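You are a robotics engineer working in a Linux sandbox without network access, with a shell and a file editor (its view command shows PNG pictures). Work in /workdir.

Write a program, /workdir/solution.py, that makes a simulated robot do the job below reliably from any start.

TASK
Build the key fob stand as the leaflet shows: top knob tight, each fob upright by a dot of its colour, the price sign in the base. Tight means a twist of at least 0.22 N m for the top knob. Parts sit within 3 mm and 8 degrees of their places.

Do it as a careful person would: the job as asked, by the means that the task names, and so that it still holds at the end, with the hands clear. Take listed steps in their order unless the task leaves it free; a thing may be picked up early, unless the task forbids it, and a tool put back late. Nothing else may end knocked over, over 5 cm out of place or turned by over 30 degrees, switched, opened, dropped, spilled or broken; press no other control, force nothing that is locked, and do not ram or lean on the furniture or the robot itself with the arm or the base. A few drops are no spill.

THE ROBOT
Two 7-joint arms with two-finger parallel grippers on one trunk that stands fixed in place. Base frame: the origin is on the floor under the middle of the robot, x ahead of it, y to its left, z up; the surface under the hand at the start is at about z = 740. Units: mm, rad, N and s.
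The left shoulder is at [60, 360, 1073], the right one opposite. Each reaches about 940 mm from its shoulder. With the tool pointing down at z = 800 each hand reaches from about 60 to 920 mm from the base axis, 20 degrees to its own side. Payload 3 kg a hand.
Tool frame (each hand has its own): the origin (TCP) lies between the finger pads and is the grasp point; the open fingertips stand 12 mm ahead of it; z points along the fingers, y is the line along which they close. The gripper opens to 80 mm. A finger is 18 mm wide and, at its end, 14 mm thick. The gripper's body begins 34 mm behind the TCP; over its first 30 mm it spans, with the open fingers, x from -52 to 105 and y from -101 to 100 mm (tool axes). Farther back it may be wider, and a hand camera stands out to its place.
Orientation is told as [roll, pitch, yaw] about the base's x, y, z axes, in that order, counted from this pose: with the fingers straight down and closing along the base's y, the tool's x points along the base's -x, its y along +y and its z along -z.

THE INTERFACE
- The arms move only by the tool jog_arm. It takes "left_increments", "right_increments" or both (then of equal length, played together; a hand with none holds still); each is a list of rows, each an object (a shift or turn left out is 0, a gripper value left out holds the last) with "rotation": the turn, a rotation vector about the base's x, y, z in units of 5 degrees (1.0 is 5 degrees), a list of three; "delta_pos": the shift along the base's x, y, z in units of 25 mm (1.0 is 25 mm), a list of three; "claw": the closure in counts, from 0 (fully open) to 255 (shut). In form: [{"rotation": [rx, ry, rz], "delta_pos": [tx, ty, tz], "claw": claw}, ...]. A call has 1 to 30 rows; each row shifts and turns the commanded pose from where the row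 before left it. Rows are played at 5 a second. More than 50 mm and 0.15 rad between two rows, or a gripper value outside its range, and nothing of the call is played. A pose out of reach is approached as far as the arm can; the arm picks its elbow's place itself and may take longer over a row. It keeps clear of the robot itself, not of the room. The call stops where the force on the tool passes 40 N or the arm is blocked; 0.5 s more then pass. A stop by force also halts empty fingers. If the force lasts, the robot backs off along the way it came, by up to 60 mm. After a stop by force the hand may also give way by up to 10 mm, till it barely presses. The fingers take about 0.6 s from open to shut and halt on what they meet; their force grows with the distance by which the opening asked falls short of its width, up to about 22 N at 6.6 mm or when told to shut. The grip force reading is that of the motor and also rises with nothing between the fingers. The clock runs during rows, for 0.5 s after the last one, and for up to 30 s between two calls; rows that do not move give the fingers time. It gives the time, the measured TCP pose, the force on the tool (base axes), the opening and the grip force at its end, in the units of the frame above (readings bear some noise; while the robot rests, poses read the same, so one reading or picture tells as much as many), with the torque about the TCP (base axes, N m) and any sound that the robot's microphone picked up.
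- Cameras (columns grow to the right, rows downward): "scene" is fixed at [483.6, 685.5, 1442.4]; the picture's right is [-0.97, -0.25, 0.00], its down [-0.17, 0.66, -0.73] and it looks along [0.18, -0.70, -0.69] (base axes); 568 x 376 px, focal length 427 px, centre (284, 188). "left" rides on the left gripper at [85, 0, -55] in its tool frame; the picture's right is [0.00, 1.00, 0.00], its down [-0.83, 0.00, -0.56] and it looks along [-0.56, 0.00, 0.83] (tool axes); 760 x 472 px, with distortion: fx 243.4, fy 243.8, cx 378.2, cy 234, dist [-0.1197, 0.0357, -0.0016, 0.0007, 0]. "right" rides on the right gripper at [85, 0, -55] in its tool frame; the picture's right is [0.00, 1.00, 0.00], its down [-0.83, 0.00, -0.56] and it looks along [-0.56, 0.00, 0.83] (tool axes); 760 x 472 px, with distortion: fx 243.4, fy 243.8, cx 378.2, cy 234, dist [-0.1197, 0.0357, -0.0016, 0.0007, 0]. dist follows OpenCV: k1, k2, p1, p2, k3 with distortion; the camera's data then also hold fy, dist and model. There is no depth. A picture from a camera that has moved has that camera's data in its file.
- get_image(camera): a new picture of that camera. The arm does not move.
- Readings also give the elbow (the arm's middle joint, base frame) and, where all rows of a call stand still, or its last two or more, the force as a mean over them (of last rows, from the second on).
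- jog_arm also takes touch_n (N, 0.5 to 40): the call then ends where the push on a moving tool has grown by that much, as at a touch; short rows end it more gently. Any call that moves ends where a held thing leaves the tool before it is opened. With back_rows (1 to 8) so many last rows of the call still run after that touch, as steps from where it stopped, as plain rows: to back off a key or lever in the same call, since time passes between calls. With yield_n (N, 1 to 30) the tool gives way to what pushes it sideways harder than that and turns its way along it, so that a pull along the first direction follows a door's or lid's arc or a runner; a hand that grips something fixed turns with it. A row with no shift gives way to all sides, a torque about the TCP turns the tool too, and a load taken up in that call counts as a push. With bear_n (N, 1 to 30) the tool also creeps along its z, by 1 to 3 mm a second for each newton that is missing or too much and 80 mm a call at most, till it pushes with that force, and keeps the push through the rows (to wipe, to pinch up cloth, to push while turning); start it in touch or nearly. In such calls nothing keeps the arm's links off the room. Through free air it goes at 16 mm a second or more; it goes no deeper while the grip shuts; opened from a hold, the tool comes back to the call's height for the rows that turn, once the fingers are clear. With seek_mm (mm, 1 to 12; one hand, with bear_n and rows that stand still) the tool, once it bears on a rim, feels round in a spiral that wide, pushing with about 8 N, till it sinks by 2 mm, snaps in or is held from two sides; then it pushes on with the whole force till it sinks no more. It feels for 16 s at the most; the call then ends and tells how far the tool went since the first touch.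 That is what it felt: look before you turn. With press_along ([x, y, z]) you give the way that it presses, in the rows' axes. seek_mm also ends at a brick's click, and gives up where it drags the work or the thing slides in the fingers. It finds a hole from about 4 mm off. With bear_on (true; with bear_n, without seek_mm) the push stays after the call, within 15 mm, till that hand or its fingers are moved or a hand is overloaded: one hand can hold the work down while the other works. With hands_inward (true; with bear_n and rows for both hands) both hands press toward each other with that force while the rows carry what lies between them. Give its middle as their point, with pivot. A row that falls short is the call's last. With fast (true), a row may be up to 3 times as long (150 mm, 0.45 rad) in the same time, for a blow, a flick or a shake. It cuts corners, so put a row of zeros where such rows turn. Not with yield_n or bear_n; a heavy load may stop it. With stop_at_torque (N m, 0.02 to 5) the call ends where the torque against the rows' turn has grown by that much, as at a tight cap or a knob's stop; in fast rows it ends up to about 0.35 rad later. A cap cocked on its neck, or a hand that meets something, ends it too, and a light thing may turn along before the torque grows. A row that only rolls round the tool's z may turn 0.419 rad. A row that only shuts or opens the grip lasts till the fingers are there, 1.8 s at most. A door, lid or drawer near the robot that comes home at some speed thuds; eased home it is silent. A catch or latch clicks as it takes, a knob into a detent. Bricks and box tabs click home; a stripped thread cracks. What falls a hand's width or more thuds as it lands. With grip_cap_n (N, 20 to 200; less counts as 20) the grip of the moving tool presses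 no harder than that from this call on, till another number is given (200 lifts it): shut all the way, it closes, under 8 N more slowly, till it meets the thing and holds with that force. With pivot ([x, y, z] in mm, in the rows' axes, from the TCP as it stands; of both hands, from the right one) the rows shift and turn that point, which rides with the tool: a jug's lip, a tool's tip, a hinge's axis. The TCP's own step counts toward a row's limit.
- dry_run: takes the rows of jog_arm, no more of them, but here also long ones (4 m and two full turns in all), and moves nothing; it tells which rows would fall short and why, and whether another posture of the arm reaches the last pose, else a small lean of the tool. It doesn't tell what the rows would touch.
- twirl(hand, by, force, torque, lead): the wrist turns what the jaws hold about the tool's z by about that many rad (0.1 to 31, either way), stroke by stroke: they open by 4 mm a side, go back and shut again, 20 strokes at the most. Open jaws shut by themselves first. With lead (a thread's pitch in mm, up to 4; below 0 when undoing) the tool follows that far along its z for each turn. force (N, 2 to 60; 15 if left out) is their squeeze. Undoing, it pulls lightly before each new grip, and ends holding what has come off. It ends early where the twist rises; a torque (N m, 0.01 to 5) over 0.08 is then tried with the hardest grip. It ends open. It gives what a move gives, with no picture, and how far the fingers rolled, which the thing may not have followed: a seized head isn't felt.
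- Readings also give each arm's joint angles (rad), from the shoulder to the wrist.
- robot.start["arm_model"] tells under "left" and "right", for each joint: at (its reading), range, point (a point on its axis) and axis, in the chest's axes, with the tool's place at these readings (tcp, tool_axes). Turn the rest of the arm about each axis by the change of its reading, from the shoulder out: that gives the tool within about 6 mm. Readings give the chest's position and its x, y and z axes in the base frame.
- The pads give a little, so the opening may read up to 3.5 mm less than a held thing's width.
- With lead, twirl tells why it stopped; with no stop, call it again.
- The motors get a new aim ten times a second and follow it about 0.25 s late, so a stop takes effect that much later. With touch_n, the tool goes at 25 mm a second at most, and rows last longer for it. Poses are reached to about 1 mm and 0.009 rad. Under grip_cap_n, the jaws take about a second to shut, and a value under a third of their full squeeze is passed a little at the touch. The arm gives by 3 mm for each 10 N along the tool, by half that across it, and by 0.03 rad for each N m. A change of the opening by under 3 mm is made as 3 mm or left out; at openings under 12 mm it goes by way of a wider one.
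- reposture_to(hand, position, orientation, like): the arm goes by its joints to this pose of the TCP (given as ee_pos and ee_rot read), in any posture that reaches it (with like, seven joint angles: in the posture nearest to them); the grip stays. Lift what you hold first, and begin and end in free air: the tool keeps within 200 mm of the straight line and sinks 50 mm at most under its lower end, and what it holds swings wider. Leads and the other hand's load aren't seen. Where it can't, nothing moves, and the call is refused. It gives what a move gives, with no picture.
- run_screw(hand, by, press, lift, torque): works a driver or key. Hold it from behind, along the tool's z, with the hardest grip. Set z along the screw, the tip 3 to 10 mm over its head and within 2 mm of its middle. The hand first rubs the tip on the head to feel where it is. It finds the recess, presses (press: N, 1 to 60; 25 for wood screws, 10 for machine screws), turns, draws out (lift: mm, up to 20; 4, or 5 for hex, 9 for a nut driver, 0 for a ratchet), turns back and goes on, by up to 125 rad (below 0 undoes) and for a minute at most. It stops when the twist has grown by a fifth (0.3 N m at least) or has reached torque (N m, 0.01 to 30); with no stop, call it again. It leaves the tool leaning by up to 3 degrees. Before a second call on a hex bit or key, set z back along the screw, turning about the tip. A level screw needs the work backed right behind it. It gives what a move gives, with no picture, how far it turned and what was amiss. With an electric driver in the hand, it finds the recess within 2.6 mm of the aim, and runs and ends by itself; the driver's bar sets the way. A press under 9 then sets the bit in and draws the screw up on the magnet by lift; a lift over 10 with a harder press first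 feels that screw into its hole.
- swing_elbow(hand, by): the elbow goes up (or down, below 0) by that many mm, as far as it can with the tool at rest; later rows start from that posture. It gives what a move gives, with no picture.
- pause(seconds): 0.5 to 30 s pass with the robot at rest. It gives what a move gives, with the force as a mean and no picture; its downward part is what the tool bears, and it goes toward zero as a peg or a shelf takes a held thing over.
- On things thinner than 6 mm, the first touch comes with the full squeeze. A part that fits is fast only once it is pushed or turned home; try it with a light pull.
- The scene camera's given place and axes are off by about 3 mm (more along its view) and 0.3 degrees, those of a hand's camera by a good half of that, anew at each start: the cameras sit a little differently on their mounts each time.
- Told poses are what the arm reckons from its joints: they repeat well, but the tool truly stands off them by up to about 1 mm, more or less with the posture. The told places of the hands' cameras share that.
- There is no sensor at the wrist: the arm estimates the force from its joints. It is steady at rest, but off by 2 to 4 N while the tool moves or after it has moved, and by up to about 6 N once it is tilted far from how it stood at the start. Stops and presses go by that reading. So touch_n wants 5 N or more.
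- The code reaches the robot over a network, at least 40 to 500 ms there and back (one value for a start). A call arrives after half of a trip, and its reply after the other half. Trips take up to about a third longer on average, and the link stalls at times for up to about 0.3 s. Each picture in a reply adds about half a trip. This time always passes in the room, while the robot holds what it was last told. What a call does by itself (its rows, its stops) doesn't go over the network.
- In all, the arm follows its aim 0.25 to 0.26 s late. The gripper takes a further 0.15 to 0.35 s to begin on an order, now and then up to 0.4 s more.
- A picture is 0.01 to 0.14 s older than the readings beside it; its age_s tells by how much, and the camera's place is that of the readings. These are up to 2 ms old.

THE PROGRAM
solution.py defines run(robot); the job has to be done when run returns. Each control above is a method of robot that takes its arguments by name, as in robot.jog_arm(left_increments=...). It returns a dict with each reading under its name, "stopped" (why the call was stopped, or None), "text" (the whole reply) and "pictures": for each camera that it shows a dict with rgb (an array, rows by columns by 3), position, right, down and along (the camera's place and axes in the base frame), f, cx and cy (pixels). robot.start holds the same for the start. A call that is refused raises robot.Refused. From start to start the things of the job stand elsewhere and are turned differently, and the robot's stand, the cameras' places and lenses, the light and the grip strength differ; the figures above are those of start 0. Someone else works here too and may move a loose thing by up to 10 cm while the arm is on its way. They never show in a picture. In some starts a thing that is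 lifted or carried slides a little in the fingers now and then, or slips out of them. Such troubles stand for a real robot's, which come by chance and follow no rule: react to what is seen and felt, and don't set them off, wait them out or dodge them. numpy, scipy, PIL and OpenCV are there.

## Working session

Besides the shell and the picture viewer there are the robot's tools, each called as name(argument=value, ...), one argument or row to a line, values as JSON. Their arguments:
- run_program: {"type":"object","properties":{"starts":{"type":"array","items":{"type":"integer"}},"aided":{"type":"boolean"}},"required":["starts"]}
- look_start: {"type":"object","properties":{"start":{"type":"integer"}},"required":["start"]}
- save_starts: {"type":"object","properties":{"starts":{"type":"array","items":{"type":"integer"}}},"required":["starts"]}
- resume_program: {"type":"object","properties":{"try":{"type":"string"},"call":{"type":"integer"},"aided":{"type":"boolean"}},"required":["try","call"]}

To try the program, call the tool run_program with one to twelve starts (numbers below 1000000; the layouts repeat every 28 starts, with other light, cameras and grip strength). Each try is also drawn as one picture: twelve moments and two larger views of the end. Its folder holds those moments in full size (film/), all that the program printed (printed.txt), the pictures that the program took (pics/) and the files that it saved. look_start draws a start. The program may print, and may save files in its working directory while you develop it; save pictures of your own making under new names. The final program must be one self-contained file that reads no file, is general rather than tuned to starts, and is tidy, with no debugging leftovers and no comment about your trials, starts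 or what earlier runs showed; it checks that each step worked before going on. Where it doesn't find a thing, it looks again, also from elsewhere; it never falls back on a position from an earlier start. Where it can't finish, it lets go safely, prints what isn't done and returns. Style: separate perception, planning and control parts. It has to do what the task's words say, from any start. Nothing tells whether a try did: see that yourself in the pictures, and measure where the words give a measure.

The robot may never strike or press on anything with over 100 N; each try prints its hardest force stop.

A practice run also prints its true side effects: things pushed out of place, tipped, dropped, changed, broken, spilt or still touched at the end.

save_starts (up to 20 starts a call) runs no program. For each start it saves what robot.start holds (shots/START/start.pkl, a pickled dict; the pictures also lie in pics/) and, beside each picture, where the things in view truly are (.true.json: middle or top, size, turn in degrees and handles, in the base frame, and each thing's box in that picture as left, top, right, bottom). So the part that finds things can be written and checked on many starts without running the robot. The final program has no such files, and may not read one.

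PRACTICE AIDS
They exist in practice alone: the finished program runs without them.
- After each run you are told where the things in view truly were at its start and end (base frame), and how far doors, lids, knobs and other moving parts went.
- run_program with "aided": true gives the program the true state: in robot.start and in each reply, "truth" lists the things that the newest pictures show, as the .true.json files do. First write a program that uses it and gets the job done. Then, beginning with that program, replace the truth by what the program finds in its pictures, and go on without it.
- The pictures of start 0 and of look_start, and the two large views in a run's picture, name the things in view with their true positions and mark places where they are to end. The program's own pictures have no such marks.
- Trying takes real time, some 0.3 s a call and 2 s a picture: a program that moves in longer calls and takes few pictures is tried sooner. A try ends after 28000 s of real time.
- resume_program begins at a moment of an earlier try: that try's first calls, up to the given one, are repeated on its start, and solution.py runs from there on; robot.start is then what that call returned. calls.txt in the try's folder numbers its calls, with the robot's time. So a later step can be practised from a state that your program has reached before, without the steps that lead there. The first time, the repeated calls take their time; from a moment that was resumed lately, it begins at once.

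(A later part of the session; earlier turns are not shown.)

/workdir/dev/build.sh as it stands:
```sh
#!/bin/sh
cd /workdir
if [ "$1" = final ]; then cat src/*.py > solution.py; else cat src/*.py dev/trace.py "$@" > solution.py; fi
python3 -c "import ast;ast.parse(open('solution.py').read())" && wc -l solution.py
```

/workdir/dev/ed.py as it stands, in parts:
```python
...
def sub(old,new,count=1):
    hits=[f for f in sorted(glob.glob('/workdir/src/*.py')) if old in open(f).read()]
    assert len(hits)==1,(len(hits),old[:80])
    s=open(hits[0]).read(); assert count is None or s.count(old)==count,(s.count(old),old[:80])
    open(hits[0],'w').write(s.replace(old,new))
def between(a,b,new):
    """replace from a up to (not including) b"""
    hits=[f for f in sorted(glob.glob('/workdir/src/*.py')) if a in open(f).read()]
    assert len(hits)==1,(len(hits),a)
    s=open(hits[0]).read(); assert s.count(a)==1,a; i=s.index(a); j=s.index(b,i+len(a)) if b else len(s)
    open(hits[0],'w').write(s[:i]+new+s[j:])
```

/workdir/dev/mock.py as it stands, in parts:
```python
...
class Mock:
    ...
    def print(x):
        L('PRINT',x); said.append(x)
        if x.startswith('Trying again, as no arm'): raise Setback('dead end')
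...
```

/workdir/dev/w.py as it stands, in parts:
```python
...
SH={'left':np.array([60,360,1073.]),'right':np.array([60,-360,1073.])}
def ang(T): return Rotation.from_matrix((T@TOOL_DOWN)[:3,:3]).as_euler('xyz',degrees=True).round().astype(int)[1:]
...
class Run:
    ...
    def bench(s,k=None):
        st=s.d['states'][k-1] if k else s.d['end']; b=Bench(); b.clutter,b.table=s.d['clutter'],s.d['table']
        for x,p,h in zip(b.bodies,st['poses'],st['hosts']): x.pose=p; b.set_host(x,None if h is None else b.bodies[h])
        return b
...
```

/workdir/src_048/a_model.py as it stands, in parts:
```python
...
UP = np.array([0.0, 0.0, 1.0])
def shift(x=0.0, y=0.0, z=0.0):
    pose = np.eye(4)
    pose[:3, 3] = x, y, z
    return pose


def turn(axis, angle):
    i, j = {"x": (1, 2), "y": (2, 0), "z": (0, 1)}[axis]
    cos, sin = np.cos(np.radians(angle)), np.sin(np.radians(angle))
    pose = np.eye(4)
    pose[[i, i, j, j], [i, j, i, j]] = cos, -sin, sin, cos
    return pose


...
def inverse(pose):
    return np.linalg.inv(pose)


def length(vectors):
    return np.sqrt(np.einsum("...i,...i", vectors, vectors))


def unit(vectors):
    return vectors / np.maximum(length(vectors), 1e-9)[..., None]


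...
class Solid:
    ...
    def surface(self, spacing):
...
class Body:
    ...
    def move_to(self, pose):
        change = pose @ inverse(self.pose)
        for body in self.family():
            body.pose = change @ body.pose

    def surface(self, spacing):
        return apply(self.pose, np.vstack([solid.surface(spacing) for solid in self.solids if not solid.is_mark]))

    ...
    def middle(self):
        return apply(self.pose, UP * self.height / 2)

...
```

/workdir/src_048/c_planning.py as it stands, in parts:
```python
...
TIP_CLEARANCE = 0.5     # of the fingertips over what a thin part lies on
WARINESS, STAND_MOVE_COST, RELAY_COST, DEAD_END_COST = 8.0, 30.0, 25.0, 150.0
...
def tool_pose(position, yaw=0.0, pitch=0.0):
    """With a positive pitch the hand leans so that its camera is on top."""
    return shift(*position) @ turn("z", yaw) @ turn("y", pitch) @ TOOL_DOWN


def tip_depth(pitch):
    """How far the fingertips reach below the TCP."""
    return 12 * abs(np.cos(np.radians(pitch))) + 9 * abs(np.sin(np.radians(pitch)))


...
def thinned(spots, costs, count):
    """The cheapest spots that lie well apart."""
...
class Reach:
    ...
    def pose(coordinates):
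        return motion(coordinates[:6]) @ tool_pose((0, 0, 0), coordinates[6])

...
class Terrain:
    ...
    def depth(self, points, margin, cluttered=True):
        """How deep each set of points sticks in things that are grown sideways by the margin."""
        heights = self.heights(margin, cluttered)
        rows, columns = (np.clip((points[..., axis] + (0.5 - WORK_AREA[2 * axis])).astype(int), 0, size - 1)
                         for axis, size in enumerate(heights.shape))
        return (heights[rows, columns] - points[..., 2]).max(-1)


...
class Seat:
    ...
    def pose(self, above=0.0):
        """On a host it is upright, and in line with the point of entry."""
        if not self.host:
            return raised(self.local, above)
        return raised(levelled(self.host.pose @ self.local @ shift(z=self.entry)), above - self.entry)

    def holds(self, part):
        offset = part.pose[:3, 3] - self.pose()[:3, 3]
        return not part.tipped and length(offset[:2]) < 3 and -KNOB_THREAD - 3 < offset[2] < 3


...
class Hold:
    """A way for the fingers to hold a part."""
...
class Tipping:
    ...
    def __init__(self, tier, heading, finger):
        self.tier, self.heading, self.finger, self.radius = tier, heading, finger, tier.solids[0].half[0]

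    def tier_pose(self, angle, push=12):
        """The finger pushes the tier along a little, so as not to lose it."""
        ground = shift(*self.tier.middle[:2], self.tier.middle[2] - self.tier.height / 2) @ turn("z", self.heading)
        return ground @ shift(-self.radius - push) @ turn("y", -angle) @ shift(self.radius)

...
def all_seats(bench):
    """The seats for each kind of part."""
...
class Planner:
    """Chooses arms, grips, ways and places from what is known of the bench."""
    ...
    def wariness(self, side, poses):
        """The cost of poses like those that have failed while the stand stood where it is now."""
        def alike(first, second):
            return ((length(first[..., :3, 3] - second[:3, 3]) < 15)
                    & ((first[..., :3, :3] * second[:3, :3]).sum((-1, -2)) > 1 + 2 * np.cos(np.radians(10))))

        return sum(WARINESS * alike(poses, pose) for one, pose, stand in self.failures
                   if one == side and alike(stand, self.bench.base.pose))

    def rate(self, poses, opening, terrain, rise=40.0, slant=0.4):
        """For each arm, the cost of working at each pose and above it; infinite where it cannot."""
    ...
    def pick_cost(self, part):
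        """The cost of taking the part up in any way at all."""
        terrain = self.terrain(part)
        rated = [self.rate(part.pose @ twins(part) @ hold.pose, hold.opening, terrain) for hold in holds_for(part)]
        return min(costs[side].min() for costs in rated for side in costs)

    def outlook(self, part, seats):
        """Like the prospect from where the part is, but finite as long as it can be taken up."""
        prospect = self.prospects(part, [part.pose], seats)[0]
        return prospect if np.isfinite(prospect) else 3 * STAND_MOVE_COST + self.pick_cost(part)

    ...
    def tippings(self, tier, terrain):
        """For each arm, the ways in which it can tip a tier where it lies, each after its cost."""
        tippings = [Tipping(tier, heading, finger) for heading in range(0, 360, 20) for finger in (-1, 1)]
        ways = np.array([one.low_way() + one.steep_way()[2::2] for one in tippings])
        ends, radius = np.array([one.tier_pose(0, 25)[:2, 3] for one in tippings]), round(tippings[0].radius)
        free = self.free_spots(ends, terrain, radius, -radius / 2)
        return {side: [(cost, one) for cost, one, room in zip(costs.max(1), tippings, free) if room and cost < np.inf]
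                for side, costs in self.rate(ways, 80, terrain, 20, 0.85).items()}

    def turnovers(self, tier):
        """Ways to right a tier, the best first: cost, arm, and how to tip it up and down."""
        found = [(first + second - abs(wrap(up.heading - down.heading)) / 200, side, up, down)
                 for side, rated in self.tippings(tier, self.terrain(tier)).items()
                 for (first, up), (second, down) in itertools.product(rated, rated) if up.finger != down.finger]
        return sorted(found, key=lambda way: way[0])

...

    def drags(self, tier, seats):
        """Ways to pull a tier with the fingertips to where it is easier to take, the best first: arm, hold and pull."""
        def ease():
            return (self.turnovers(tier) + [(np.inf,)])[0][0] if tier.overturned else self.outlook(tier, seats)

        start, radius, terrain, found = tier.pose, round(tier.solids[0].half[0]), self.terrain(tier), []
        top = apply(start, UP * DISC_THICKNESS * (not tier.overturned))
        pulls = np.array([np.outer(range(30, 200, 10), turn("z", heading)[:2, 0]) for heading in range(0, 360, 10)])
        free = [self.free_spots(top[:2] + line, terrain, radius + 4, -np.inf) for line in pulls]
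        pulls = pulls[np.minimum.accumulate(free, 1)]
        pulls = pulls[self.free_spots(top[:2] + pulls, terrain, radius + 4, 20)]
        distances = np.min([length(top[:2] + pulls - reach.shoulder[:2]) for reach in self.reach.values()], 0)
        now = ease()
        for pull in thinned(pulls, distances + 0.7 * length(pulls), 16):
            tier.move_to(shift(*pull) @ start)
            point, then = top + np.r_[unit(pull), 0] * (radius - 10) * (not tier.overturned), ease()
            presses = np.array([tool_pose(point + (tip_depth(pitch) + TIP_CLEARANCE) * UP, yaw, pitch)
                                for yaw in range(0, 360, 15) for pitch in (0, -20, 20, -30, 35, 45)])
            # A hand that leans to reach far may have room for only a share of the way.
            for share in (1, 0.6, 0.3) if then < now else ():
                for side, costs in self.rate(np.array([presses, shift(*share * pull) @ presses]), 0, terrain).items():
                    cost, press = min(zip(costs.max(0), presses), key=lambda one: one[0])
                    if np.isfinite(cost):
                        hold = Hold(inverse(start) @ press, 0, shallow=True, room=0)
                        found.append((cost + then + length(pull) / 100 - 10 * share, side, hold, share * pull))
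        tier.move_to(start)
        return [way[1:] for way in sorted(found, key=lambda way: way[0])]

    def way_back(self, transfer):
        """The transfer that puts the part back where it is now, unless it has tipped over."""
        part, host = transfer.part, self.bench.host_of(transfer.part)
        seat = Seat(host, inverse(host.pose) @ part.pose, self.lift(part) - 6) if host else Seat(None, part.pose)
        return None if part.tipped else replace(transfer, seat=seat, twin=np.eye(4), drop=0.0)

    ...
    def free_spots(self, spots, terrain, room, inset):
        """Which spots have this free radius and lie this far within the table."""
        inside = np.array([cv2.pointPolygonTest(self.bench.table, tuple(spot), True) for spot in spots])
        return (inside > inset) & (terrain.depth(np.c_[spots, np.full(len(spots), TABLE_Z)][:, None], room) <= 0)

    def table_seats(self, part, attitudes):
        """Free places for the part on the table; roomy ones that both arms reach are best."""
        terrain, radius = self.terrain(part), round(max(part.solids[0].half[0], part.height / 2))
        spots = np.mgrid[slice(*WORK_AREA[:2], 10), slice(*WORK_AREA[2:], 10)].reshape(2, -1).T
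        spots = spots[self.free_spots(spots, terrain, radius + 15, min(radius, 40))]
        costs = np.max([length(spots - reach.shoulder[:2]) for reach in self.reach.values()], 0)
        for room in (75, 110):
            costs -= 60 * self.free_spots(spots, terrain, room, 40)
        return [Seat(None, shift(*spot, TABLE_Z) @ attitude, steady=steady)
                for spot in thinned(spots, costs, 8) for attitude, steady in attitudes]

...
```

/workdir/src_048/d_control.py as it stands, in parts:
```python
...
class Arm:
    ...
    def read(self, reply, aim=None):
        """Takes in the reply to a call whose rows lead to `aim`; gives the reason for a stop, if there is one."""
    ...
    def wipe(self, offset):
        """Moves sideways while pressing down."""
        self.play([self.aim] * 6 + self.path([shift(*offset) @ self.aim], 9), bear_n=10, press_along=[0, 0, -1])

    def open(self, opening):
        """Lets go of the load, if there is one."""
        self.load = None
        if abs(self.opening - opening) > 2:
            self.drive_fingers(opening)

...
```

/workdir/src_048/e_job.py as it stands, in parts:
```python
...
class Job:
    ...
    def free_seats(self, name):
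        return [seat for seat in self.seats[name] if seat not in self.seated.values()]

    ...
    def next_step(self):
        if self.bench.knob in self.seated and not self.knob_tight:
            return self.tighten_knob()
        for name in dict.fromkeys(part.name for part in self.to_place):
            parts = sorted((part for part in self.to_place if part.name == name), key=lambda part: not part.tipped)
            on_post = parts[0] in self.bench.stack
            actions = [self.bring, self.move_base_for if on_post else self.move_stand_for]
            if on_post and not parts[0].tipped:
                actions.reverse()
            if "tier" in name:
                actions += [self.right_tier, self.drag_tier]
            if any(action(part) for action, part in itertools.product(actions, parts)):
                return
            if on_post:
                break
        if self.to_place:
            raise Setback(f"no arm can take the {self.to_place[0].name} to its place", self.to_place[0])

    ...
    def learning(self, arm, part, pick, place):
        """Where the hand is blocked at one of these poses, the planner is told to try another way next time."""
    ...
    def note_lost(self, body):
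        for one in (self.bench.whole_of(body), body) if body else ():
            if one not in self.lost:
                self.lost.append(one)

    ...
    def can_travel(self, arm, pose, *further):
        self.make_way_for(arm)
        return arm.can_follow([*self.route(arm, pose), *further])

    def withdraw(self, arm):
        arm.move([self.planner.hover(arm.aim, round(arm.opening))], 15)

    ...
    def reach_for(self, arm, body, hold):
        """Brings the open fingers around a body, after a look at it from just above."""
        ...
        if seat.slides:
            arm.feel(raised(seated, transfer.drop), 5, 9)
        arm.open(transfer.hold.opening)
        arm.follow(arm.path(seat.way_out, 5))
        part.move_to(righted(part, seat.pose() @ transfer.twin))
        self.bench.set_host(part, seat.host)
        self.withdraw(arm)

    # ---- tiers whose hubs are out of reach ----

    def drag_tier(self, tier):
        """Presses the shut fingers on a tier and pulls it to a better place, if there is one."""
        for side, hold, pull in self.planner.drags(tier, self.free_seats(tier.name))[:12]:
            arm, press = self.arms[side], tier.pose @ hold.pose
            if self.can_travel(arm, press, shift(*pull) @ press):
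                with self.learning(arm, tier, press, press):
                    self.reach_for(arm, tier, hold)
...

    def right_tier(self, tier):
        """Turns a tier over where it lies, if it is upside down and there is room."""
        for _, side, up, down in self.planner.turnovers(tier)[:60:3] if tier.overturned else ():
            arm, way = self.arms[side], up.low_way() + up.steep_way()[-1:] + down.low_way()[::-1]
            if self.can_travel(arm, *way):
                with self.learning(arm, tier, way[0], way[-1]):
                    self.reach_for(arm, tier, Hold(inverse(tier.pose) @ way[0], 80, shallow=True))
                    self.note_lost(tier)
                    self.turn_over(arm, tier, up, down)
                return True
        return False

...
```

```bash
cd /workdir && cat dev/ed.py && sed -n '/^class Body/,/^def /p' src/a_model.py && cat dev/mkresume.py
```

```text
import glob
def sub(old,new,count=1):
    hits=[f for f in sorted(glob.glob('/workdir/src/*.py')) if old in open(f).read()]
    assert len(hits)==1,(len(hits),old[:80])
    s=open(hits[0]).read(); assert count is None or s.count(old)==count,(s.count(old),old[:80])
    open(hits[0],'w').write(s.replace(old,new))
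def between(a,b,new):
    """replace from a up to (not including) b"""
    hits=[f for f in sorted(glob.glob('/workdir/src/*.py')) if a in open(f).read()]
    assert len(hits)==1,(len(hits),a)
    s=open(hits[0]).read(); assert s.count(a)==1,a; i=s.index(a); j=s.index(b,i+len(a)) if b else len(s)
    open(hits[0],'w').write(s[:i]+new+s[j:])
class Body:
    """A rigid thing. Its origin is under its middle, and z is up when it stands as it should."""
    name: str
    solids: list
    height: float = 0.0
    symmetry: float = 360.0    # it looks the same after this turn about z; 0 for round things
    reversible: bool = False   # it looks the same upside down
    grip_width: float = 0.0
    grip_height: float = 0.0
    delicacy: float = 1.0      # how much it matters that it is set down gently
    telltales: tuple = ()      # what tells its ends apart: a dark point, a plain point and the way that both face
    pose: np.ndarray = field(default_factory=shift)
    riders: list = field(default_factory=list)

    def family(self):
        return [self] + [body for rider in self.riders for body in rider.family()]

    def move_to(self, pose):
        change = pose @ inverse(self.pose)
        for body in self.family():
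            body.pose = change @ body.pose

    def surface(self, spacing):
        return apply(self.pose, np.vstack([solid.surface(spacing) for solid in self.solids if not solid.is_mark]))

    @property
    def middle(self):
        return apply(self.pose, UP * self.height / 2)

    @property
    def flat(self):
        return self.solids[0].half[0] < 5

    @property
    def tipped(self):
        return bool(tilt(self.pose) > 6)

    @property
    def overturned(self):
        return bool(tilt(self.pose) > 135)


BASE_THICKNESS, POST_TOP, STUD_TOP, KNOB_THREAD = 24.0, 200.0, 215.0, 6.0
DISC_THICKNESS, SLOT_DEPTH = 16.0, 12.0
RACK_THICKNESS, RACK_FLOOR = 14.0, 4.0
SIGN_SLOT = shift(x=-118.0, z=BASE_THICKNESS - SLOT_DEPTH)
UPRIGHT_DISC = turn("y", 90)
# Colour: tier, distance of the slots from the post, distance of the dots, bearing of the first.
FOB_PLACES = {
    "red": ("large tier", 76.0, 64.0, 0),
    "blue": ("large tier", 76.0, 64.0, 45),
    "green": ("small tier", 40.0, 28.0, 0),
}


def make_base():
"""mkresume.py RUN PIC 'code run instead of the survey' ['stop condition']: builds solution.py for resume_program"""
import sys,pickle,base64,zlib,os,glob
run,k,code=sys.argv[1],int(sys.argv[2]),sys.argv[3]; stop=sys.argv[4] if len(sys.argv)>4 else 'False'
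d=pickle.load(open(f'/workdir/runs/{run}/states.pkl','rb')); st=d['states'][k-1]; st.pop('cam'); st['cams']=d['end']['cams']
s0=pickle.load(open('/workdir/shots/0/start.pkl','rb'))
for p in s0['pictures'].values(): p.pop('rgb')
blob=base64.b64encode(zlib.compress(pickle.dumps((s0,st,d['clutter'],d['table']))))
open('/workdir/tmp/resume.py','w').write(f'''
import base64, zlib
_s0, _st, _clutter, _table = pickle.loads(zlib.decompress(base64.b64decode({blob!r})))
_spy = _Spy.__init__
def _spy2(s, r): _spy(s, r); s.start = _s0 | {{a: b for a, b in r.start.items() if a != 'pictures'}}
_Spy.__init__ = _spy2
def _lay(job, part, attitudes):
    """stages a part: sets it down gently in one of these attitudes"""
    t = job.choose(job.planner.transfers(part, job.planner.table_seats(part, attitudes)))
    job.carry_out(job.arms[t.side], t); job.note_lost(part)
def _lying(part): return [a for a in resting_attitudes(part, True) if tilt(a[0]) > 6]
def _restore(job):
    b = job.bench; b.clutter, b.table = _clutter, _table
    for x, p, h in zip(b.bodies, _st['poses'], _st['hosts']): x.pose = p; b.set_host(x, None if h is None else b.bodies[h])
    for s, a in job.arms.items(): a.camera.to_tool, a.camera.mount_error, a.camera.table_tone = _st['cams'][s]
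    for i, x in enumerate(b.bodies):
        if x in b.parts and i not in _st['todo']: job.seated[x] = min(job.seats[x.name], key=lambda s: length(s.pose()[:3, 3] - x.pose[:3, 3]))
    job.knob_tight = _st['tight']
    exec({code!r}, globals() | dict(job=job, b=b))
Job.survey = _restore
_next = Job.next_step
def _next2(job):
    b = job.bench
    if {stop}: raise KeyboardInterrupt
    _next(job)
Job.next_step = _next2
_build = Job.build
def _build2(job):
    try: _build(job)
    except KeyboardInterrupt: print('practice step done')
Job.build = _build2
''')
os.system('/workdir/dev/build.sh /workdir/tmp/resume.py')
```

```bash
cd /workdir && cat > tmp/e1.py <<'E'
exec(open('/workdir/dev/ed.py').read())
between('    def drags(self, tier, seats):','    def way_back(','''    def drags(self, part, seats):
        """Ways to pull a part with the fingertips to where it is easier to take, the best first: arm, hold and pull."""
        def ease():
            return (self.turnovers(part) + [(np.inf,)])[0][0] if part.overturned else self.outlook(part, seats)

        start, plate, terrain, found = part.pose, part.solids[0], self.terrain(part), []
        top = (start @ plate.frame)[:3, 3] + plate.half.min() * UP
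        pulls = np.array([np.outer(range(30, 200, 10), turn("z", heading)[:3, 0]) for heading in range(0, 360, 10)])
        pulls = pulls[np.minimum.accumulate(terrain.depth(pulls[:, :, None] + part.surface(12), 3) < 4, 1), :2]
        pulls = pulls[self.free_spots(part.middle[:2] + pulls, terrain, part.radius + 4, 20)]
        distances = np.min([length(top[:2] + pulls - reach.shoulder[:2]) for reach in self.reach.values()], 0)
        now, off_middle = ease(), (np.median(plate.half) - 10) * (not part.overturned)
        for pull in thinned(pulls, distances + 0.7 * length(pulls), 16):
            part.move_to(shift(*pull) @ start)
            point, then = top + np.r_[unit(pull), 0] * off_middle, ease()
            presses = np.array([tool_pose(point + (tip_depth(pitch) + TIP_CLEARANCE) * UP, yaw, pitch)
                                for yaw in range(0, 360, 15) for pitch in (0, -20, 20, -30, 35, 45)])
            # A hand that leans to reach far may have room for only a share of the way.
            for share in (1, 0.6, 0.3) if then < now else ():
                for side, costs in self.rate(np.array([presses, shift(*share * pull) @ presses]), 0, terrain).items():
                    cost, press = min(zip(costs.max(0), presses), key=lambda one: one[0])
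                    if np.isfinite(cost):
                        hold = Hold(inverse(start) @ press, 0, shallow=True, room=0)
                        found.append((cost + then + length(pull) / 100 - 10 * share, side, hold, share * pull))
        part.move_to(start)
        return [way[1:] for way in sorted(found, key=lambda way: way[0])]

''')
sub('''    @property
    def flat(self):''','''    @property
    def radius(self):
        return round(max(self.solids[0].half[0], self.height / 2))

    @property
    def flat(self):''')
sub('''        terrain, radius = self.terrain(part), round(max(part.solids[0].half[0], part.height / 2))
''','''        terrain = self.terrain(part)
''')
sub('terrain, radius + 15, min(radius, 40))]','terrain, part.radius + 15, min(part.radius, 40))]')
sub('''        self.tier, self.heading, self.finger, self.radius = tier, heading, finger, tier.solids[0].half[0]''','''        self.tier, self.heading, self.finger, self.radius = tier, heading, finger, tier.radius''')
sub('''        ends, radius = np.array([one.tier_pose(0, 25)[:2, 3] for one in tippings]), round(tippings[0].radius)
        free = self.free_spots(ends, terrain, radius, -radius / 2)
''','''        ends = np.array([one.tier_pose(0, 25)[:2, 3] for one in tippings])
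        free = self.free_spots(ends, terrain, tier.radius, -tier.radius / 2)
''')
between('    # ---- tiers whose hubs are out of reach ----','    def right_tier(','''    # ---- parts that the fingers cannot get around ----

    def drag(self, part):
        """Presses the shut fingers on a lying part and pulls it to a better place, if there is one."""
        for side, hold, pull in self.planner.drags(part, self.free_seats(part.name))[:12]:
            arm, press = self.arms[side], part.pose @ hold.pose
            if self.can_travel(arm, press, shift(*pull) @ press):
                with self.learning(arm, part, press, press):
                    self.reach_for(arm, part, hold)
                self.note_lost(part)
                part.move_to(shift(*pull) @ part.pose)
                arm.wipe(pull)
                self.withdraw(arm)
                return True
        return False

''')
sub('''                actions += [self.right_tier, self.drag_tier]
''','''                actions += [self.right_tier, self.drag]
''')
E
python3 tmp/e1.py; python3 dev/lint.py; grep -n "WARINESS\|wariness\|\.avoid\|failures" src/*.py
```

```text
ARITY 1082 lean_of(poses).apply(unit((flange - self.shoulder) * (1, 1, 0)))
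ARITY 1109 lean.inv().apply(-pose[:3, 0])
undefined set()
foreign attributes Refused T __annotations__ accumulate all any append argmax argmin as_matrix as_rotvec astype copy default_rng extend fromkeys get inv items join max min permutation pop ravel repeat reshape reverse shape solve sum svd tolist transpose
long []
src/c_planning.py:11:WARINESS, STAND_MOVE_COST, RELAY_COST, DEAD_END_COST = 8.0, 30.0, 25.0, 150.0
src/c_planning.py:341:        self.failures = []
src/c_planning.py:347:        self.failures.append((side, pose, self.bench.base.pose))
src/c_planning.py:349:    def wariness(self, side, poses):
src/c_planning.py:355:        return sum(WARINESS * alike(poses, pose) for one, pose, stand in self.failures
src/c_planning.py:379:            costs[side][usable] = crowding + squeeze + strain + self.wariness(side, poses)
src/c_planning.py:613:            cost = reach.posture(raised(ends, 30))[0].max() + np.max(self.wariness(side, ends))
src/c_planning.py:615:        return [(side, hold) for cost, side, hold in sorted(rated, key=lambda one: one[0]) if cost < WARINESS]
src/e_job.py:165:                self.planner.avoid(arm.side, place if arm.load else pick)
src/e_job.py:411:            self.planner.avoid(side, place)
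```

```bash
cd /workdir && cat > tmp/e1.py <<'E'
exec(open('/workdir/dev/ed.py').read())
sub('''        """The cost of poses like those that have failed while the stand stood where it is now."""''',
'''        """The cost of poses like those that have failed with the stand where it is now; none gets a third try."""''')
sub('''        return sum(WARINESS * alike(poses, pose) for one, pose, stand in self.failures
                   if one == side and alike(stand, self.bench.base.pose))
''','''        count = sum(alike(poses, pose) for one, pose, stand in self.failures
                    if one == side and alike(stand, self.bench.base.pose))
        return np.where(count > 1, np.inf, WARINESS * count)
''')
sub('''            if "tier" in name:
                actions += [self.right_tier, self.drag]
''','''            actions += [self.right_tier, self.drag]
''')
sub('''        for side, hold, pull in self.planner.drags(part, self.free_seats(part.name))[:12]:
''','''        lies = "tier" in part.name or part.flat and part.tipped
        for side, hold, pull in self.planner.drags(part, self.free_seats(part.name))[:12] if lies else ():
''')
sub('''[:60:3] if tier.overturned else ():''','''[:60:3] if "tier" in tier.name and tier.overturned else ():''')
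E
python3 tmp/e1.py; python3 dev/lint.py | grep -v ARITY; cat > tmp/a1.py <<'E'
exec(open('/workdir/dev/w.py').read())
R=Run('048_start136')
for k in (76,None):
    B=R.bench(k); P=Planner(B,SH); S=all_seats(B)
    f=[p for p in B.parts if p.tipped][0]; print(f.name,f.middle)
    seats=[s for s in S[f.name] if not any(s.holds(p) for p in B.parts)]
    t=time.time(); D=P.drags(f,seats); print(time.time()-t,len(D))
    for s,h,p in D[:5]: print(s,(f.pose@h.pose)[:3,3],ang(f.pose@h.pose),p)
print([(i+1,s['n']) for i,s in enumerate(R.d['states'])][72:78])
R=Run('048_start137'); print([(i+1,s['n']) for i,s in enumerate(R.d['states'])][58:64])
E
python3 tmp/a1.py
```

```text
undefined set()
foreign attributes Refused T __annotations__ accumulate all any append argmax argmin as_matrix as_rotvec astype copy default_rng extend fromkeys get inv items join max min permutation pop ravel repeat reshape reverse shape solve sum svd tolist transpose
long []
green fob [808.24 -19.15 743.5 ]
5.244641304016113 6
left [814.22   1.87 762.49] [  35 -150] [20.   34.64]
right [814.22   1.87 762.49] [  35 -150] [20.   34.64]
left [814.22   1.87 762.49] [  35 -150] [12.   20.78]
right [814.22   1.87 762.49] [ 35 165] [12.   20.78]
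left [814.22   1.87 762.49] [  35 -150] [ 6.   10.39]
green fob [808.5  -19.12 743.5 ]
4.85727858543396 12
right [815.92  -3.56 762.49] [ 35 180] [ 25.98 -15.  ]
left [815.92  -3.56 762.49] [ 35 180] [ 25.98 -15.  ]
right [815.92  -3.56 762.49] [ 35 165] [15.59 -9.  ]
left [815.92  -3.56 762.49] [ 35 180] [15.59 -9.  ]
right [815.92  -3.56 762.49] [ 35 165] [ 7.79 -4.5 ]
[(73, 434), (74, 437), (75, 440), (76, 446), (77, 456), (78, 463)]
[(59, 344), (60, 352), (61, 376), (62, 386), (63, 394), (64, 405)]
```

```bash
cd /workdir && python3 dev/mkresume.py 048_start136 75 'pass'
```

```text
2483 solution.py
```

resume_program(
  try="048_start136",
  call=440,
)

```text
start 136: the program ran to its end; ended at 1351 s after 163 calls; force stops 0; side effects: none; picture: runs/049_start136/film.png
truly, at the start (base frame, mm): stand base middle [777.0, 188.0, 847.0], turned -87.0 degrees; short sleeve middle [625.0, 301.0, 750.0], turned -37.0 degrees; long sleeve middle [828.0, 301.0, 767.0], turned -92.0 degrees; orange sleeve middle [612.0, 228.0, 762.0], turned 55.0 degrees; large tier middle [791.0, 461.0, 755.0], turned -62.0 degrees; small tier middle [875.0, 33.0, 755.0], turned -76.0 degrees; red key fob middle [651.0, 5.0, 778.0], turned -86.0 degrees; blue key fob middle [655.0, -57.0, 778.0], turned -86.0 degrees; red key fob middle [691.0, 8.0, 778.0], turned -86.0 degrees; blue key fob middle [695.0, -54.0, 778.0], turned -86.0 degrees; red key fob middle [731.0, 11.0, 778.0], turned -86.0 degrees; blue key fob middle [735.0, -51.0, 778.0], turned -86.0 degrees; red key fob middle [771.0, 13.0, 778.0], turned -86.0 degrees; blue key fob middle [775.0, -49.0, 778.0], turned -86.0 degrees; green key fob middle [659.0, -118.0, 778.0], turned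 -86.0 degrees; green key fob middle [699.0, -116.0, 778.0], turned -86.0 degrees
truly, at the end (base frame, mm): stand base middle [714.0, 183.0, 847.0], turned 1.0 degrees; long sleeve middle [713.0, 213.0, 841.0], turned -2.0 degrees; orange sleeve middle [714.0, 213.0, 920.0], turned 159.0 degrees; large tier middle [713.0, 213.0, 799.0], turned 1.0 degrees; small tier middle [714.0, 213.0, 883.0], turned 91.0 degrees; red key fob middle [637.0, 211.0, 822.0], turned -88.0 degrees; blue key fob middle [661.0, 158.0, 822.0], turned -44.0 degrees; red key fob middle [714.0, 137.0, 822.0], turned 1.0 degrees; blue key fob middle [766.0, 267.0, 822.0], turned 136.0 degrees; red key fob middle [789.0, 214.0, 822.0], turned 91.0 degrees; blue key fob middle [768.0, 160.0, 822.0], turned 46.0 degrees; red key fob middle [711.0, 289.0, 822.0], turned -179.0 degrees; blue key fob middle [658.0, 265.0, 822.0], turned -134.0 degrees; green key fob middle [754.0, 214.0, 906.0], turned 91.0 degrees; green key fob middle [713.0, 253.0, 906.0], turned -179.0 degrees; green key fob middle [713.0, 173.0, 906.0], turned -179.0 degrees
[163] The key fob stand is built.
calls 163 pics 22 sim 1350.5 real 1563 heard []
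```

```bash
cd /workdir && W=230 dev/lg 049_start136 0 170 | grep -E "choose -> T|search|stand_goal|bear" | cut -c1-210; grep bear runs/049_start136/log.txt | cut -c1-200; python3 dev/mkresume.py 048_start137 62 'pass' 'not any(p.name == "blue fob" for p in job.to_place)'
```

```text
0 = stand_goal green fob -> None
0 = stand_goal green fob -> [709.6 210.3 740. 0. 0. 167.]
20 = choose -> T(right green fob c2.7 pick[779.2 -110.8 783.1 -0.1 -21.9 3.6] place[701.5 172.1 910.8 0. -22. 76.5] drop0)
35 = stand_goal green fob -> None
55 search green fob pic 8 2 True [834.1 -34.2 743.5] z [-0.22, -0.98, 0.0] xz -1.00 None
65 search green fob pic 11 3 True [834.1 -33.8 743.5] z [-0.21, -0.98, 0.0] xz 1.00 None
69 = choose -> T(left green fob c46.0 pick[834.1 -33.8 755.4 0. 30. 167.8] place[690. 420. 755.4 0. 30. 30.] drop0)H([11.9 0 34.] z[-0.9 -0.5 -0.] w68+14 shallow) relay
88 = stand_goal green fob -> [711.4 211.7 740. 0. 0. -72.6]
106 = choose -> T(left green fob c4.5 pick[692. 416.5 755.3 0 45. 120.] place[697.7 259.8 901.5 0. -45. -74.1] drop0)H([11.8 0 30.] z[-0.7 0. -0.7] w28+14 shallow)
126 = stand_goal sign -> [711.6 211.1 740. 0. 0. 91.4]
145 = choose -> T(right sign c2.1 pick[873.7 -104. 778. 0 -27. 3.8] place[717. 93.3 786.1 0. -27. 91.3] drop0)
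  45  1098  jog r 10 {'bear_n': 10, 'press_along': [0, 0, -1]} [841.7 -15.5 762.4] [  -0.1   35.1 -178.4] F [-4.2  1.5  9.6] Tz 0.20 w 0.0 q [ 0.257  1.335  0.291  0.909 -1.011  0.476 -2.108]   
2483 solution.py
```

resume_program(
  try="048_start137",
  call=386,
)

```text
start 137: the program ran to its end; ended at 1118 s after 110 calls; force stops 0; side effects: none; picture: runs/050_start137/film.png
truly, at the start (base frame, mm): stand base middle [712.0, 231.0, 847.0], turned -85.0 degrees; short sleeve middle [591.0, 75.0, 750.0], turned 131.0 degrees; long sleeve middle [481.0, 492.0, 767.0], turned -134.0 degrees; orange sleeve middle [543.0, 253.0, 762.0], turned -167.0 degrees; large tier middle [765.0, 480.0, 755.0], turned 76.0 degrees; small tier middle [793.0, 11.0, 755.0], turned -46.0 degrees; red key fob middle [561.0, -50.0, 778.0], turned -83.0 degrees; blue key fob middle [569.0, -112.0, 778.0], turned -83.0 degrees; red key fob middle [601.0, -45.0, 778.0], turned -83.0 degrees; blue key fob middle [608.0, -107.0, 778.0], turned -83.0 degrees; red key fob middle [640.0, -40.0, 778.0], turned -83.0 degrees; blue key fob middle [648.0, -102.0, 778.0], turned -83.0 degrees; red key fob middle [680.0, -35.0, 778.0], turned -83.0 degrees; blue key fob middle [688.0, -97.0, 778.0], turned -83.0 degrees; green key fob middle [577.0, -173.0, 778.0], turned -83.0 degrees; green key fob middle [616.0, -168.0, 778.0], turned -83.0 degrees
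truly, at the end (base frame, mm): stand base middle [641.0, 190.0, 847.0], turned 136.0 degrees; long sleeve middle [620.0, 169.0, 841.0], turned 92.0 degrees; orange sleeve middle [621.0, 169.0, 920.0], turned 60.0 degrees; large tier middle [621.0, 168.0, 799.0], turned -44.0 degrees; small tier middle [621.0, 168.0, 883.0], turned 136.0 degrees; red key fob middle [675.0, 115.0, 822.0], turned 46.0 degrees; blue key fob middle [697.0, 169.0, 822.0], turned 91.0 degrees; red key fob middle [673.0, 222.0, 822.0], turned -44.0 degrees; blue key fob middle [544.0, 167.0, 822.0], turned 91.0 degrees; red key fob middle [566.0, 221.0, 822.0], turned -134.0 degrees; blue key fob middle [620.0, 244.0, 822.0], turned 1.0 degrees; red key fob middle [567.0, 113.0, 822.0], turned 136.0 degrees; blue key fob middle [621.0, 92.0, 822.0], turned 1.0 degrees; green key fob middle [577.0, -173.0, 778.0], turned -83.0 degrees; green key fob middle [616.0, -168.0, 778.0], turned -83.0 degrees; green key fob middle [656.0, -163.0, 778.0], turned -82.0 degrees
[14] Trying again, as something is in the way of the fingers at the blue fob.
[47] Trying again, as something is in the way of the fingers at the blue fob.
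[107] practice step done
[110] Not done: green fob not in place, green fob not in place, green fob not in place, green fob not in place, sign
calls 110 pics 16 sim 1117.7 real 1172 heard []
```

```bash
cd /workdir && for f in runs/0[3-4]*_start*/log.txt; do awk -v f=$(echo $f | cut -d/ -f2) '/PRINT.*slipped/{w=1} w&&/search/&&/True/{print f, $0; w=0}' $f; done | sed -E 's/ +/ /g; s/pic [0-9]+ [0-9]+ True//; s/search//' | cut -c1-130 | tail -60; sed -n 1,200p dev/mock.py | cut -c1-220 | grep -n -i -A8 "slip" | head -60
```

```text
031_start81 434 1001  green fob  [715.7 -73.5 750.9] z [-0.13, 0.99, -0.03] xz 0.81 None
031_start82 116 253  small tier  [ 898.4 -264.5 755. ] z [-0.0, 0.0, -1.0] xz -0.00 None
031_start86 393 946  green fob  [521.1 50.2 774. ] z [-0.0, 0.0, 1.0] xz -0.00 None
041_start101 91 340  large tier  [725.2 5.2 858.9] z [0.91, 0.37, 0.18] xz -0.60 None
041_start92 110 235  small tier  [ 893.6 -203. 755. ] z [0.0, 0.0, 1.0] xz -0.00 None
041_start92 327 881  blue fob  [ 572.5 -142.6 750.7] z [-0.47, 0.87, -0.17] xz 0.85 None
044_start107 97 196  long sleeve  [535.9 140.4 767. ] z [-0.0, 0.0, 1.0] xz 0.00 None
044_start107 288 739  red fob  [ 636.6 -100.4 758.2] z [-0.78, 0.44, 0.43] xz 0.90 None
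044_start114 197 517  red fob  [547.6 -8.5 743.5] z [-0.67, 0.75, 0.0] xz -1.00 None
044_start114 400 898  green fob  [940.8 200.8 743.5] z [0.98, 0.21, -0.0] xz -1.00 None
044_start115 229 560  red fob  [ 569.2 -284.9 770.4] z [-0.09, -0.86, 0.5] xz -0.02 rack
044_start115 472 1030  green fob  [ 532.7 -314.4 787.4] z [0.0, -0.0, 1.0] xz 0.00 rack
047_start117 185 350  knob  [756.9 308.9 752. ] z [-0.0, -0.0, 1.0] xz 0.00 None
047_start117 443 975  green fob  [ 677.9 -275.9 787.1] z [0.0, 0.0, 1.0] xz 0.00 rack
048_start128 375 940  green fob  [788. 155.1 743.5] z [0.46, 0.89, -0.0] xz 1.00 None
048_start132 264 650  red fob  [ 828.9 -148.8 743.5] z [0.91, 0.41, -0.0] xz 1.00 None
048_start136 428 944  green fob  [808.3 -20.1 743.5] z [-0.24, -0.97, -0.0] xz 1.00 None
048_start137 334 784  blue fob  [680.3 12. 743.5] z [-1.0, -0.0, 0.0] xz 1.00 None
1:"""mock.py LAYOUTS [slip probability] [seed]: kinematic stand-in for the robot; the belief is the truth."""
2-import os,sys
3-exec(open('/workdir/dev/w.py').read())
4-from functools import partial
5-def layout(n):
6-    if n<12:
7-        d=pickle.load(open(f'/workdir/data/bench{28+n}.pkl','rb')); b=Bench()
8-        for x,p in zip(b.bodies,d[0]): x.pose=p
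9-        b.clutter,b.table=d[1],d[2]; return b
--
96:    builtins.print(N,'%.0fs'%(time.time()-t0),'slips',txt.count('has slipped'),'relays',txt.count(' relay'),'stand',txt.count('> shift_stand'),'hits',sorted(set(M.hits))[:5],[x[:70] for x in dict.fromkeys(said) if 'slipp
```

```bash
cd /workdir && sed -n 9,100p dev/mock.py | cut -c1-260; ls dev
```

```text
        b.clutter,b.table=d[1],d[2]; return b
    for d in sorted(glob.glob('/workdir/runs/*/states.pkl')):
        name=d.split('/')[-2]
        if int(name.split('start')[1])%28==n and name>'015':
            r=Run(name)
            if len(r.d['states'])>9 and all(x.pose[2,3]>700 for x in r.bench(9).bodies): return r.bench(9)
class Mock:
    class Refused(Exception): pass
    def __init__(s,n,p,seed):
        s.start=pickle.load(open(f'/workdir/shots/{n}/start.pkl','rb')); s.p=p; s.rng=np.random.default_rng(seed*100+n); s.t=0
        s.pose={k:tool_pose(s.start[k+'_ee_pos']) for k in SH}; s.w={k:80. for k in SH}; s.fuse=None; s.hits=[]; s.fallen={}; s.turns=0
    def reply(s,stopped=None):
        d=dict(stopped=stopped,text='',t=s.t)
        for k,T in s.pose.items():
            d.update({k+'_ee_pos':T[:3,3],k+'_ee_rot':Rotation.from_matrix((T@TOOL_DOWN)[:3,:3]).as_euler('xyz'),k+'_width':s.w[k],k+'_wrist_torque':[0,0,s.turns*.05],k+'_contact_force':[0,0,0],k+'_joint angles':[0]*7})
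        return d
    def inside(s,P,bodies):
        out=[]
        for b in bodies:
            if length(P-b.middle).min()>200: continue
            sc=Scene([b]); l=np.abs(np.einsum('sji,spj->spi',sc.axes,P[None]-sc.centres[:,None])); l[sc.round,:,:2]=length(l[sc.round,:,:2])[...,None]
            if (l<sc.half[:,None]-.3).all(2).any(): out.append(b.name)
        return out+['table']*int(P[:,2].min()<TABLE_Z-.3)
    def land(s,b,bench):
        x,y=b.middle[:2]; h=b.surface(8)[:,2].min()-TABLE_Z; T=Terrain(bench.besides(b),bench.clutter)
        for k in range(500):
            att=turn('z',s.rng.uniform(0,360))
            if b.flat or 'sleeve' in b.name and h>50 and s.rng.random()<.7: att=att@turn('y',90)@turn('z',90*(b.flat and s.rng.random()<.1))
            t=replace(b,pose=shift(*(np.r_[x,y]+s.rng.normal(0,20+k/5,2)))@att@shift(z=-b.height/2)); P=t.surface(6); H=T.depth(P[:,None]*(1,1,0),0)
            if np.ptp(H)<1 and H.max()<770 and cv2.pointPolygonTest(bench.table,tuple(t.middle[:2]),True)>-15: return raised(t.pose,H.max()-P[:,2].min())
    def jog_arm(s,**k):
        side='left' if 'left_increments' in k else 'right'; job=_S['job']; arm=job.arms[side]; bench=job.bench
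        s.turns=s.turns+1 if 'bear_n' in k else 0
        for row in k[side+'_increments']:
            d,r=np.array(row['delta_pos'])*25,np.array(row['rotation'])*5; s.t+=.2
            if length(d)>50 or length(r)>8.59: raise s.Refused('row too long %s %s'%(d,r))
            T=s.pose[side]; T=shift(*T[:3,3]+d)@motion(np.r_[0,0,0,r])@shift(*-T[:3,3])@T
            fam=arm.load.family() if arm.load else []
            rest=[replace(b,pose=s.fallen[b]) if b in s.fallen else b for b in bench.bodies if b not in fam]
            if 'claw' in row:
                s.w[side]=80*(1-row['claw']/255); s.fuse=None
                if row['claw']==255:
                    P=apply(inverse(T),np.vstack([b.surface(1.5) for b in rest if length(b.middle-T[:3,3])<130])); P=P[(np.abs(P-(0,0,1))<(9,40,11)).all(1)]
                    s.w[side]=np.ptp(P[:,1])-.5 if len(P) else 0.
                    if s.rng.random()<s.p: s.fuse=s.rng.integers(6,30)
            elif 'bear_n' not in k:
                hit=s.inside(apply(T,hand_points(round(s.w[side]+1),6)),rest)
                if hit and 'touch_n' in k: s.pose[side]=raised(T,length(d)/2); return s.reply("touch; row's line "+str(hit))
                if arm.load and 'touch_n' not in k and length(d[:2])>2.5: hit+=['load:'+n for n in s.inside(apply(T@inverse(arm.pose),np.vstack([b.surface(6) for b in fam])),rest)]
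                if hit: s.hits.append((_S['n'],hit[0]))
            s.pose[side]=T
            if s.fuse is not None and arm.load and 'touch_n' not in k:
                s.fuse-=1
                if s.fuse<=0:
                    b=arm.load; b.move_to(T@inverse(arm.grip)); s.fuse=None; s.w[side]=0.
                    s.fallen[b]=raised(b.pose,TABLE_Z-b.pose[2,3]) if b is bench.base else s.land(b,bench); return s.reply('left the tool')
        return s.reply()
    def dry_run(s,**k): return dict(text='ok')
    def twirl(s,**k): return s.reply('torque')
    def reposture_to(s,hand,position,**k): s.pose[hand]=tool_pose(position); return s.reply()
os.makedirs('/workdir/runs_mock',exist_ok=True); os.chdir('/workdir/runs_mock')
def fake_survey(self):
    b=layout(N)
    for x,y in zip(self.bench.bodies,b.bodies): x.pose=y.pose
    self.bench.clutter,self.bench.table=b.clutter,b.table
def fake_search(self,body,views,*a):
    if body.flat and .3<abs(body.pose[2,0])<.45: M.fallen[body]=M.land(body,self)
    if body in M.fallen:
        pose=M.fallen.pop(body)
        if body in self.parts: pose,host=self.resting(body,righted(body,pose),0); self.set_host(body,host)
        body.move_to(pose)
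    return True
Job.survey=fake_survey; Bench.search=fake_search; Arm.look=lambda s:None; Bench.refine=lambda *a:True; Bench.sits=lambda *a:True; Bench.grip_seen=lambda s,p,v,g:g
Bench.missing=lambda *a:[]
exec(open('/workdir/dev/trace.py').read())
if __name__=='__main__':
  for N in eval('np.r_[%s]'%sys.argv[1]):
    if layout(N) is None: continue
    M=Mock(N,float(sys.argv[2]) if len(sys.argv)>2 else 0,int(sys.argv[3]) if len(sys.argv)>3 else 0)
    os.makedirs(f'/workdir/runs/mock{N}',exist_ok=True); _log=open(f'/workdir/runs/mock{N}/log.txt','w'); _S.update(n=0,depth=0); said=[]; t0=time.time()
    def print(x):
        L('PRINT',x); said.append(x)
        if x.startswith('Trying again, as no arm'): raise Setback('dead end')
    try: _run(_Spy(M))
    except Exception: builtins.print(traceback.format_exc()[-600:])
    b=_S['job'].bench; pickle.dump(dict(states=[],clutter=b.clutter,table=b.table,end=_state()),open(f'/workdir/runs/mock{N}/states.pkl','wb'))
    txt=open(_log.name).read()
    builtins.print(N,'%.0fs'%(time.time()-t0),'slips',txt.count('has slipped'),'relays',txt.count(' relay'),'stand',txt.count('> shift_stand'),'hits',sorted(set(M.hits))[:5],[x[:70] for x in dict.fromkeys(said) if 'slipped' not in x and 'is built' not in x],fl
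ba1.py
ba2.py
build.sh
col.py
ed.py
ev
ex1.py
ex2.py
ex3.py
ex4.py
ex5.py
ex6.py
ex7.py
ex8.py
ex9.py
exlib.py
fk.py
hunt.py
lg
lint.py
mc.py
mem.py
mkresume.py
mock.py
pics.py
sits.py
skip.py
surv.py
t1.py
t10.py
t11.py
t12.py
t13.py
t14.py
t15.py
t16.py
t17.py
t2.py
t3.py
t4.py
t5.py
t6.py
t7.py
t8.py
t9.py
trace.py
u.py
w.py
```

```bash
cd /workdir && cat dev/mc.py | cut -c1-300; grep -n -A22 "def resting(" src/b_perception.py
```

```text
__name__='x'
exec(open('/workdir/dev/mock.py').read())
print=builtins.print
rng=np.random.default_rng(0); tot={}; bad={}
for n in range(28):
    B=layout(n)
    if B is None: continue
    P=Planner(B,SH); out=[]
    for part in B.stack:
        start=part.pose; T=P.terrain(part); R=round(part.solids[0].half[0]); k=0
        for _ in range(60):
            a=rng.uniform(0,2*np.pi); d=rng.uniform(50,100)*np.array([np.cos(a),np.sin(a)]); xy=start[:2,3]+d
            if not P.free_spots(xy[None],Terrain(B.besides(part),[]),R+15,-1e9)[0] or xy[0]<520+R: continue
            part.move_to(shift(*d)@start); k+=1; tot[part.name]=tot.get(part.name,0)+1
            if not np.isfinite(P.pick_cost(part)) and not ('tier' in part.name and P.drags(part,[stack_seat(B,part)])):
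                bad[part.name]=bad.get(part.name,0)+1; out.append((part.name,xy.round().tolist(),round(min(length(xy-s[:2]) for s in SH.values()))))
            if k>=10: break
        part.move_to(stack_seat(B,part).pose()); B.set_host(part,B.base)
    print(n,out,flush=True)
print(tot,bad)
605:    def resting(self, part, pose, gap):
606-        """The pose brought up out of what is under the part, or down on it by at most `gap`; and what that is."""
607-        trial, floor, host = replace(part, pose=pose), TABLE_Z, None
608-        for other in self.besides(part):
609-            depth = Scene([other]).cast(trial.middle, -UP[None])[0][0]
610-            if other.symmetry and not other.flat and depth < 40 and trial.middle[2] - depth > floor:
611-                floor, host = trial.middle[2] - depth, other
612-        height = trial.surface(4)[:, 2].min() - floor
613-        on_post = length((trial.middle - self.base.middle)[:2]) < 8
614-        return raised(pose, -height * (-5 < height < gap)), self.base if on_post else host
615-
616-
```

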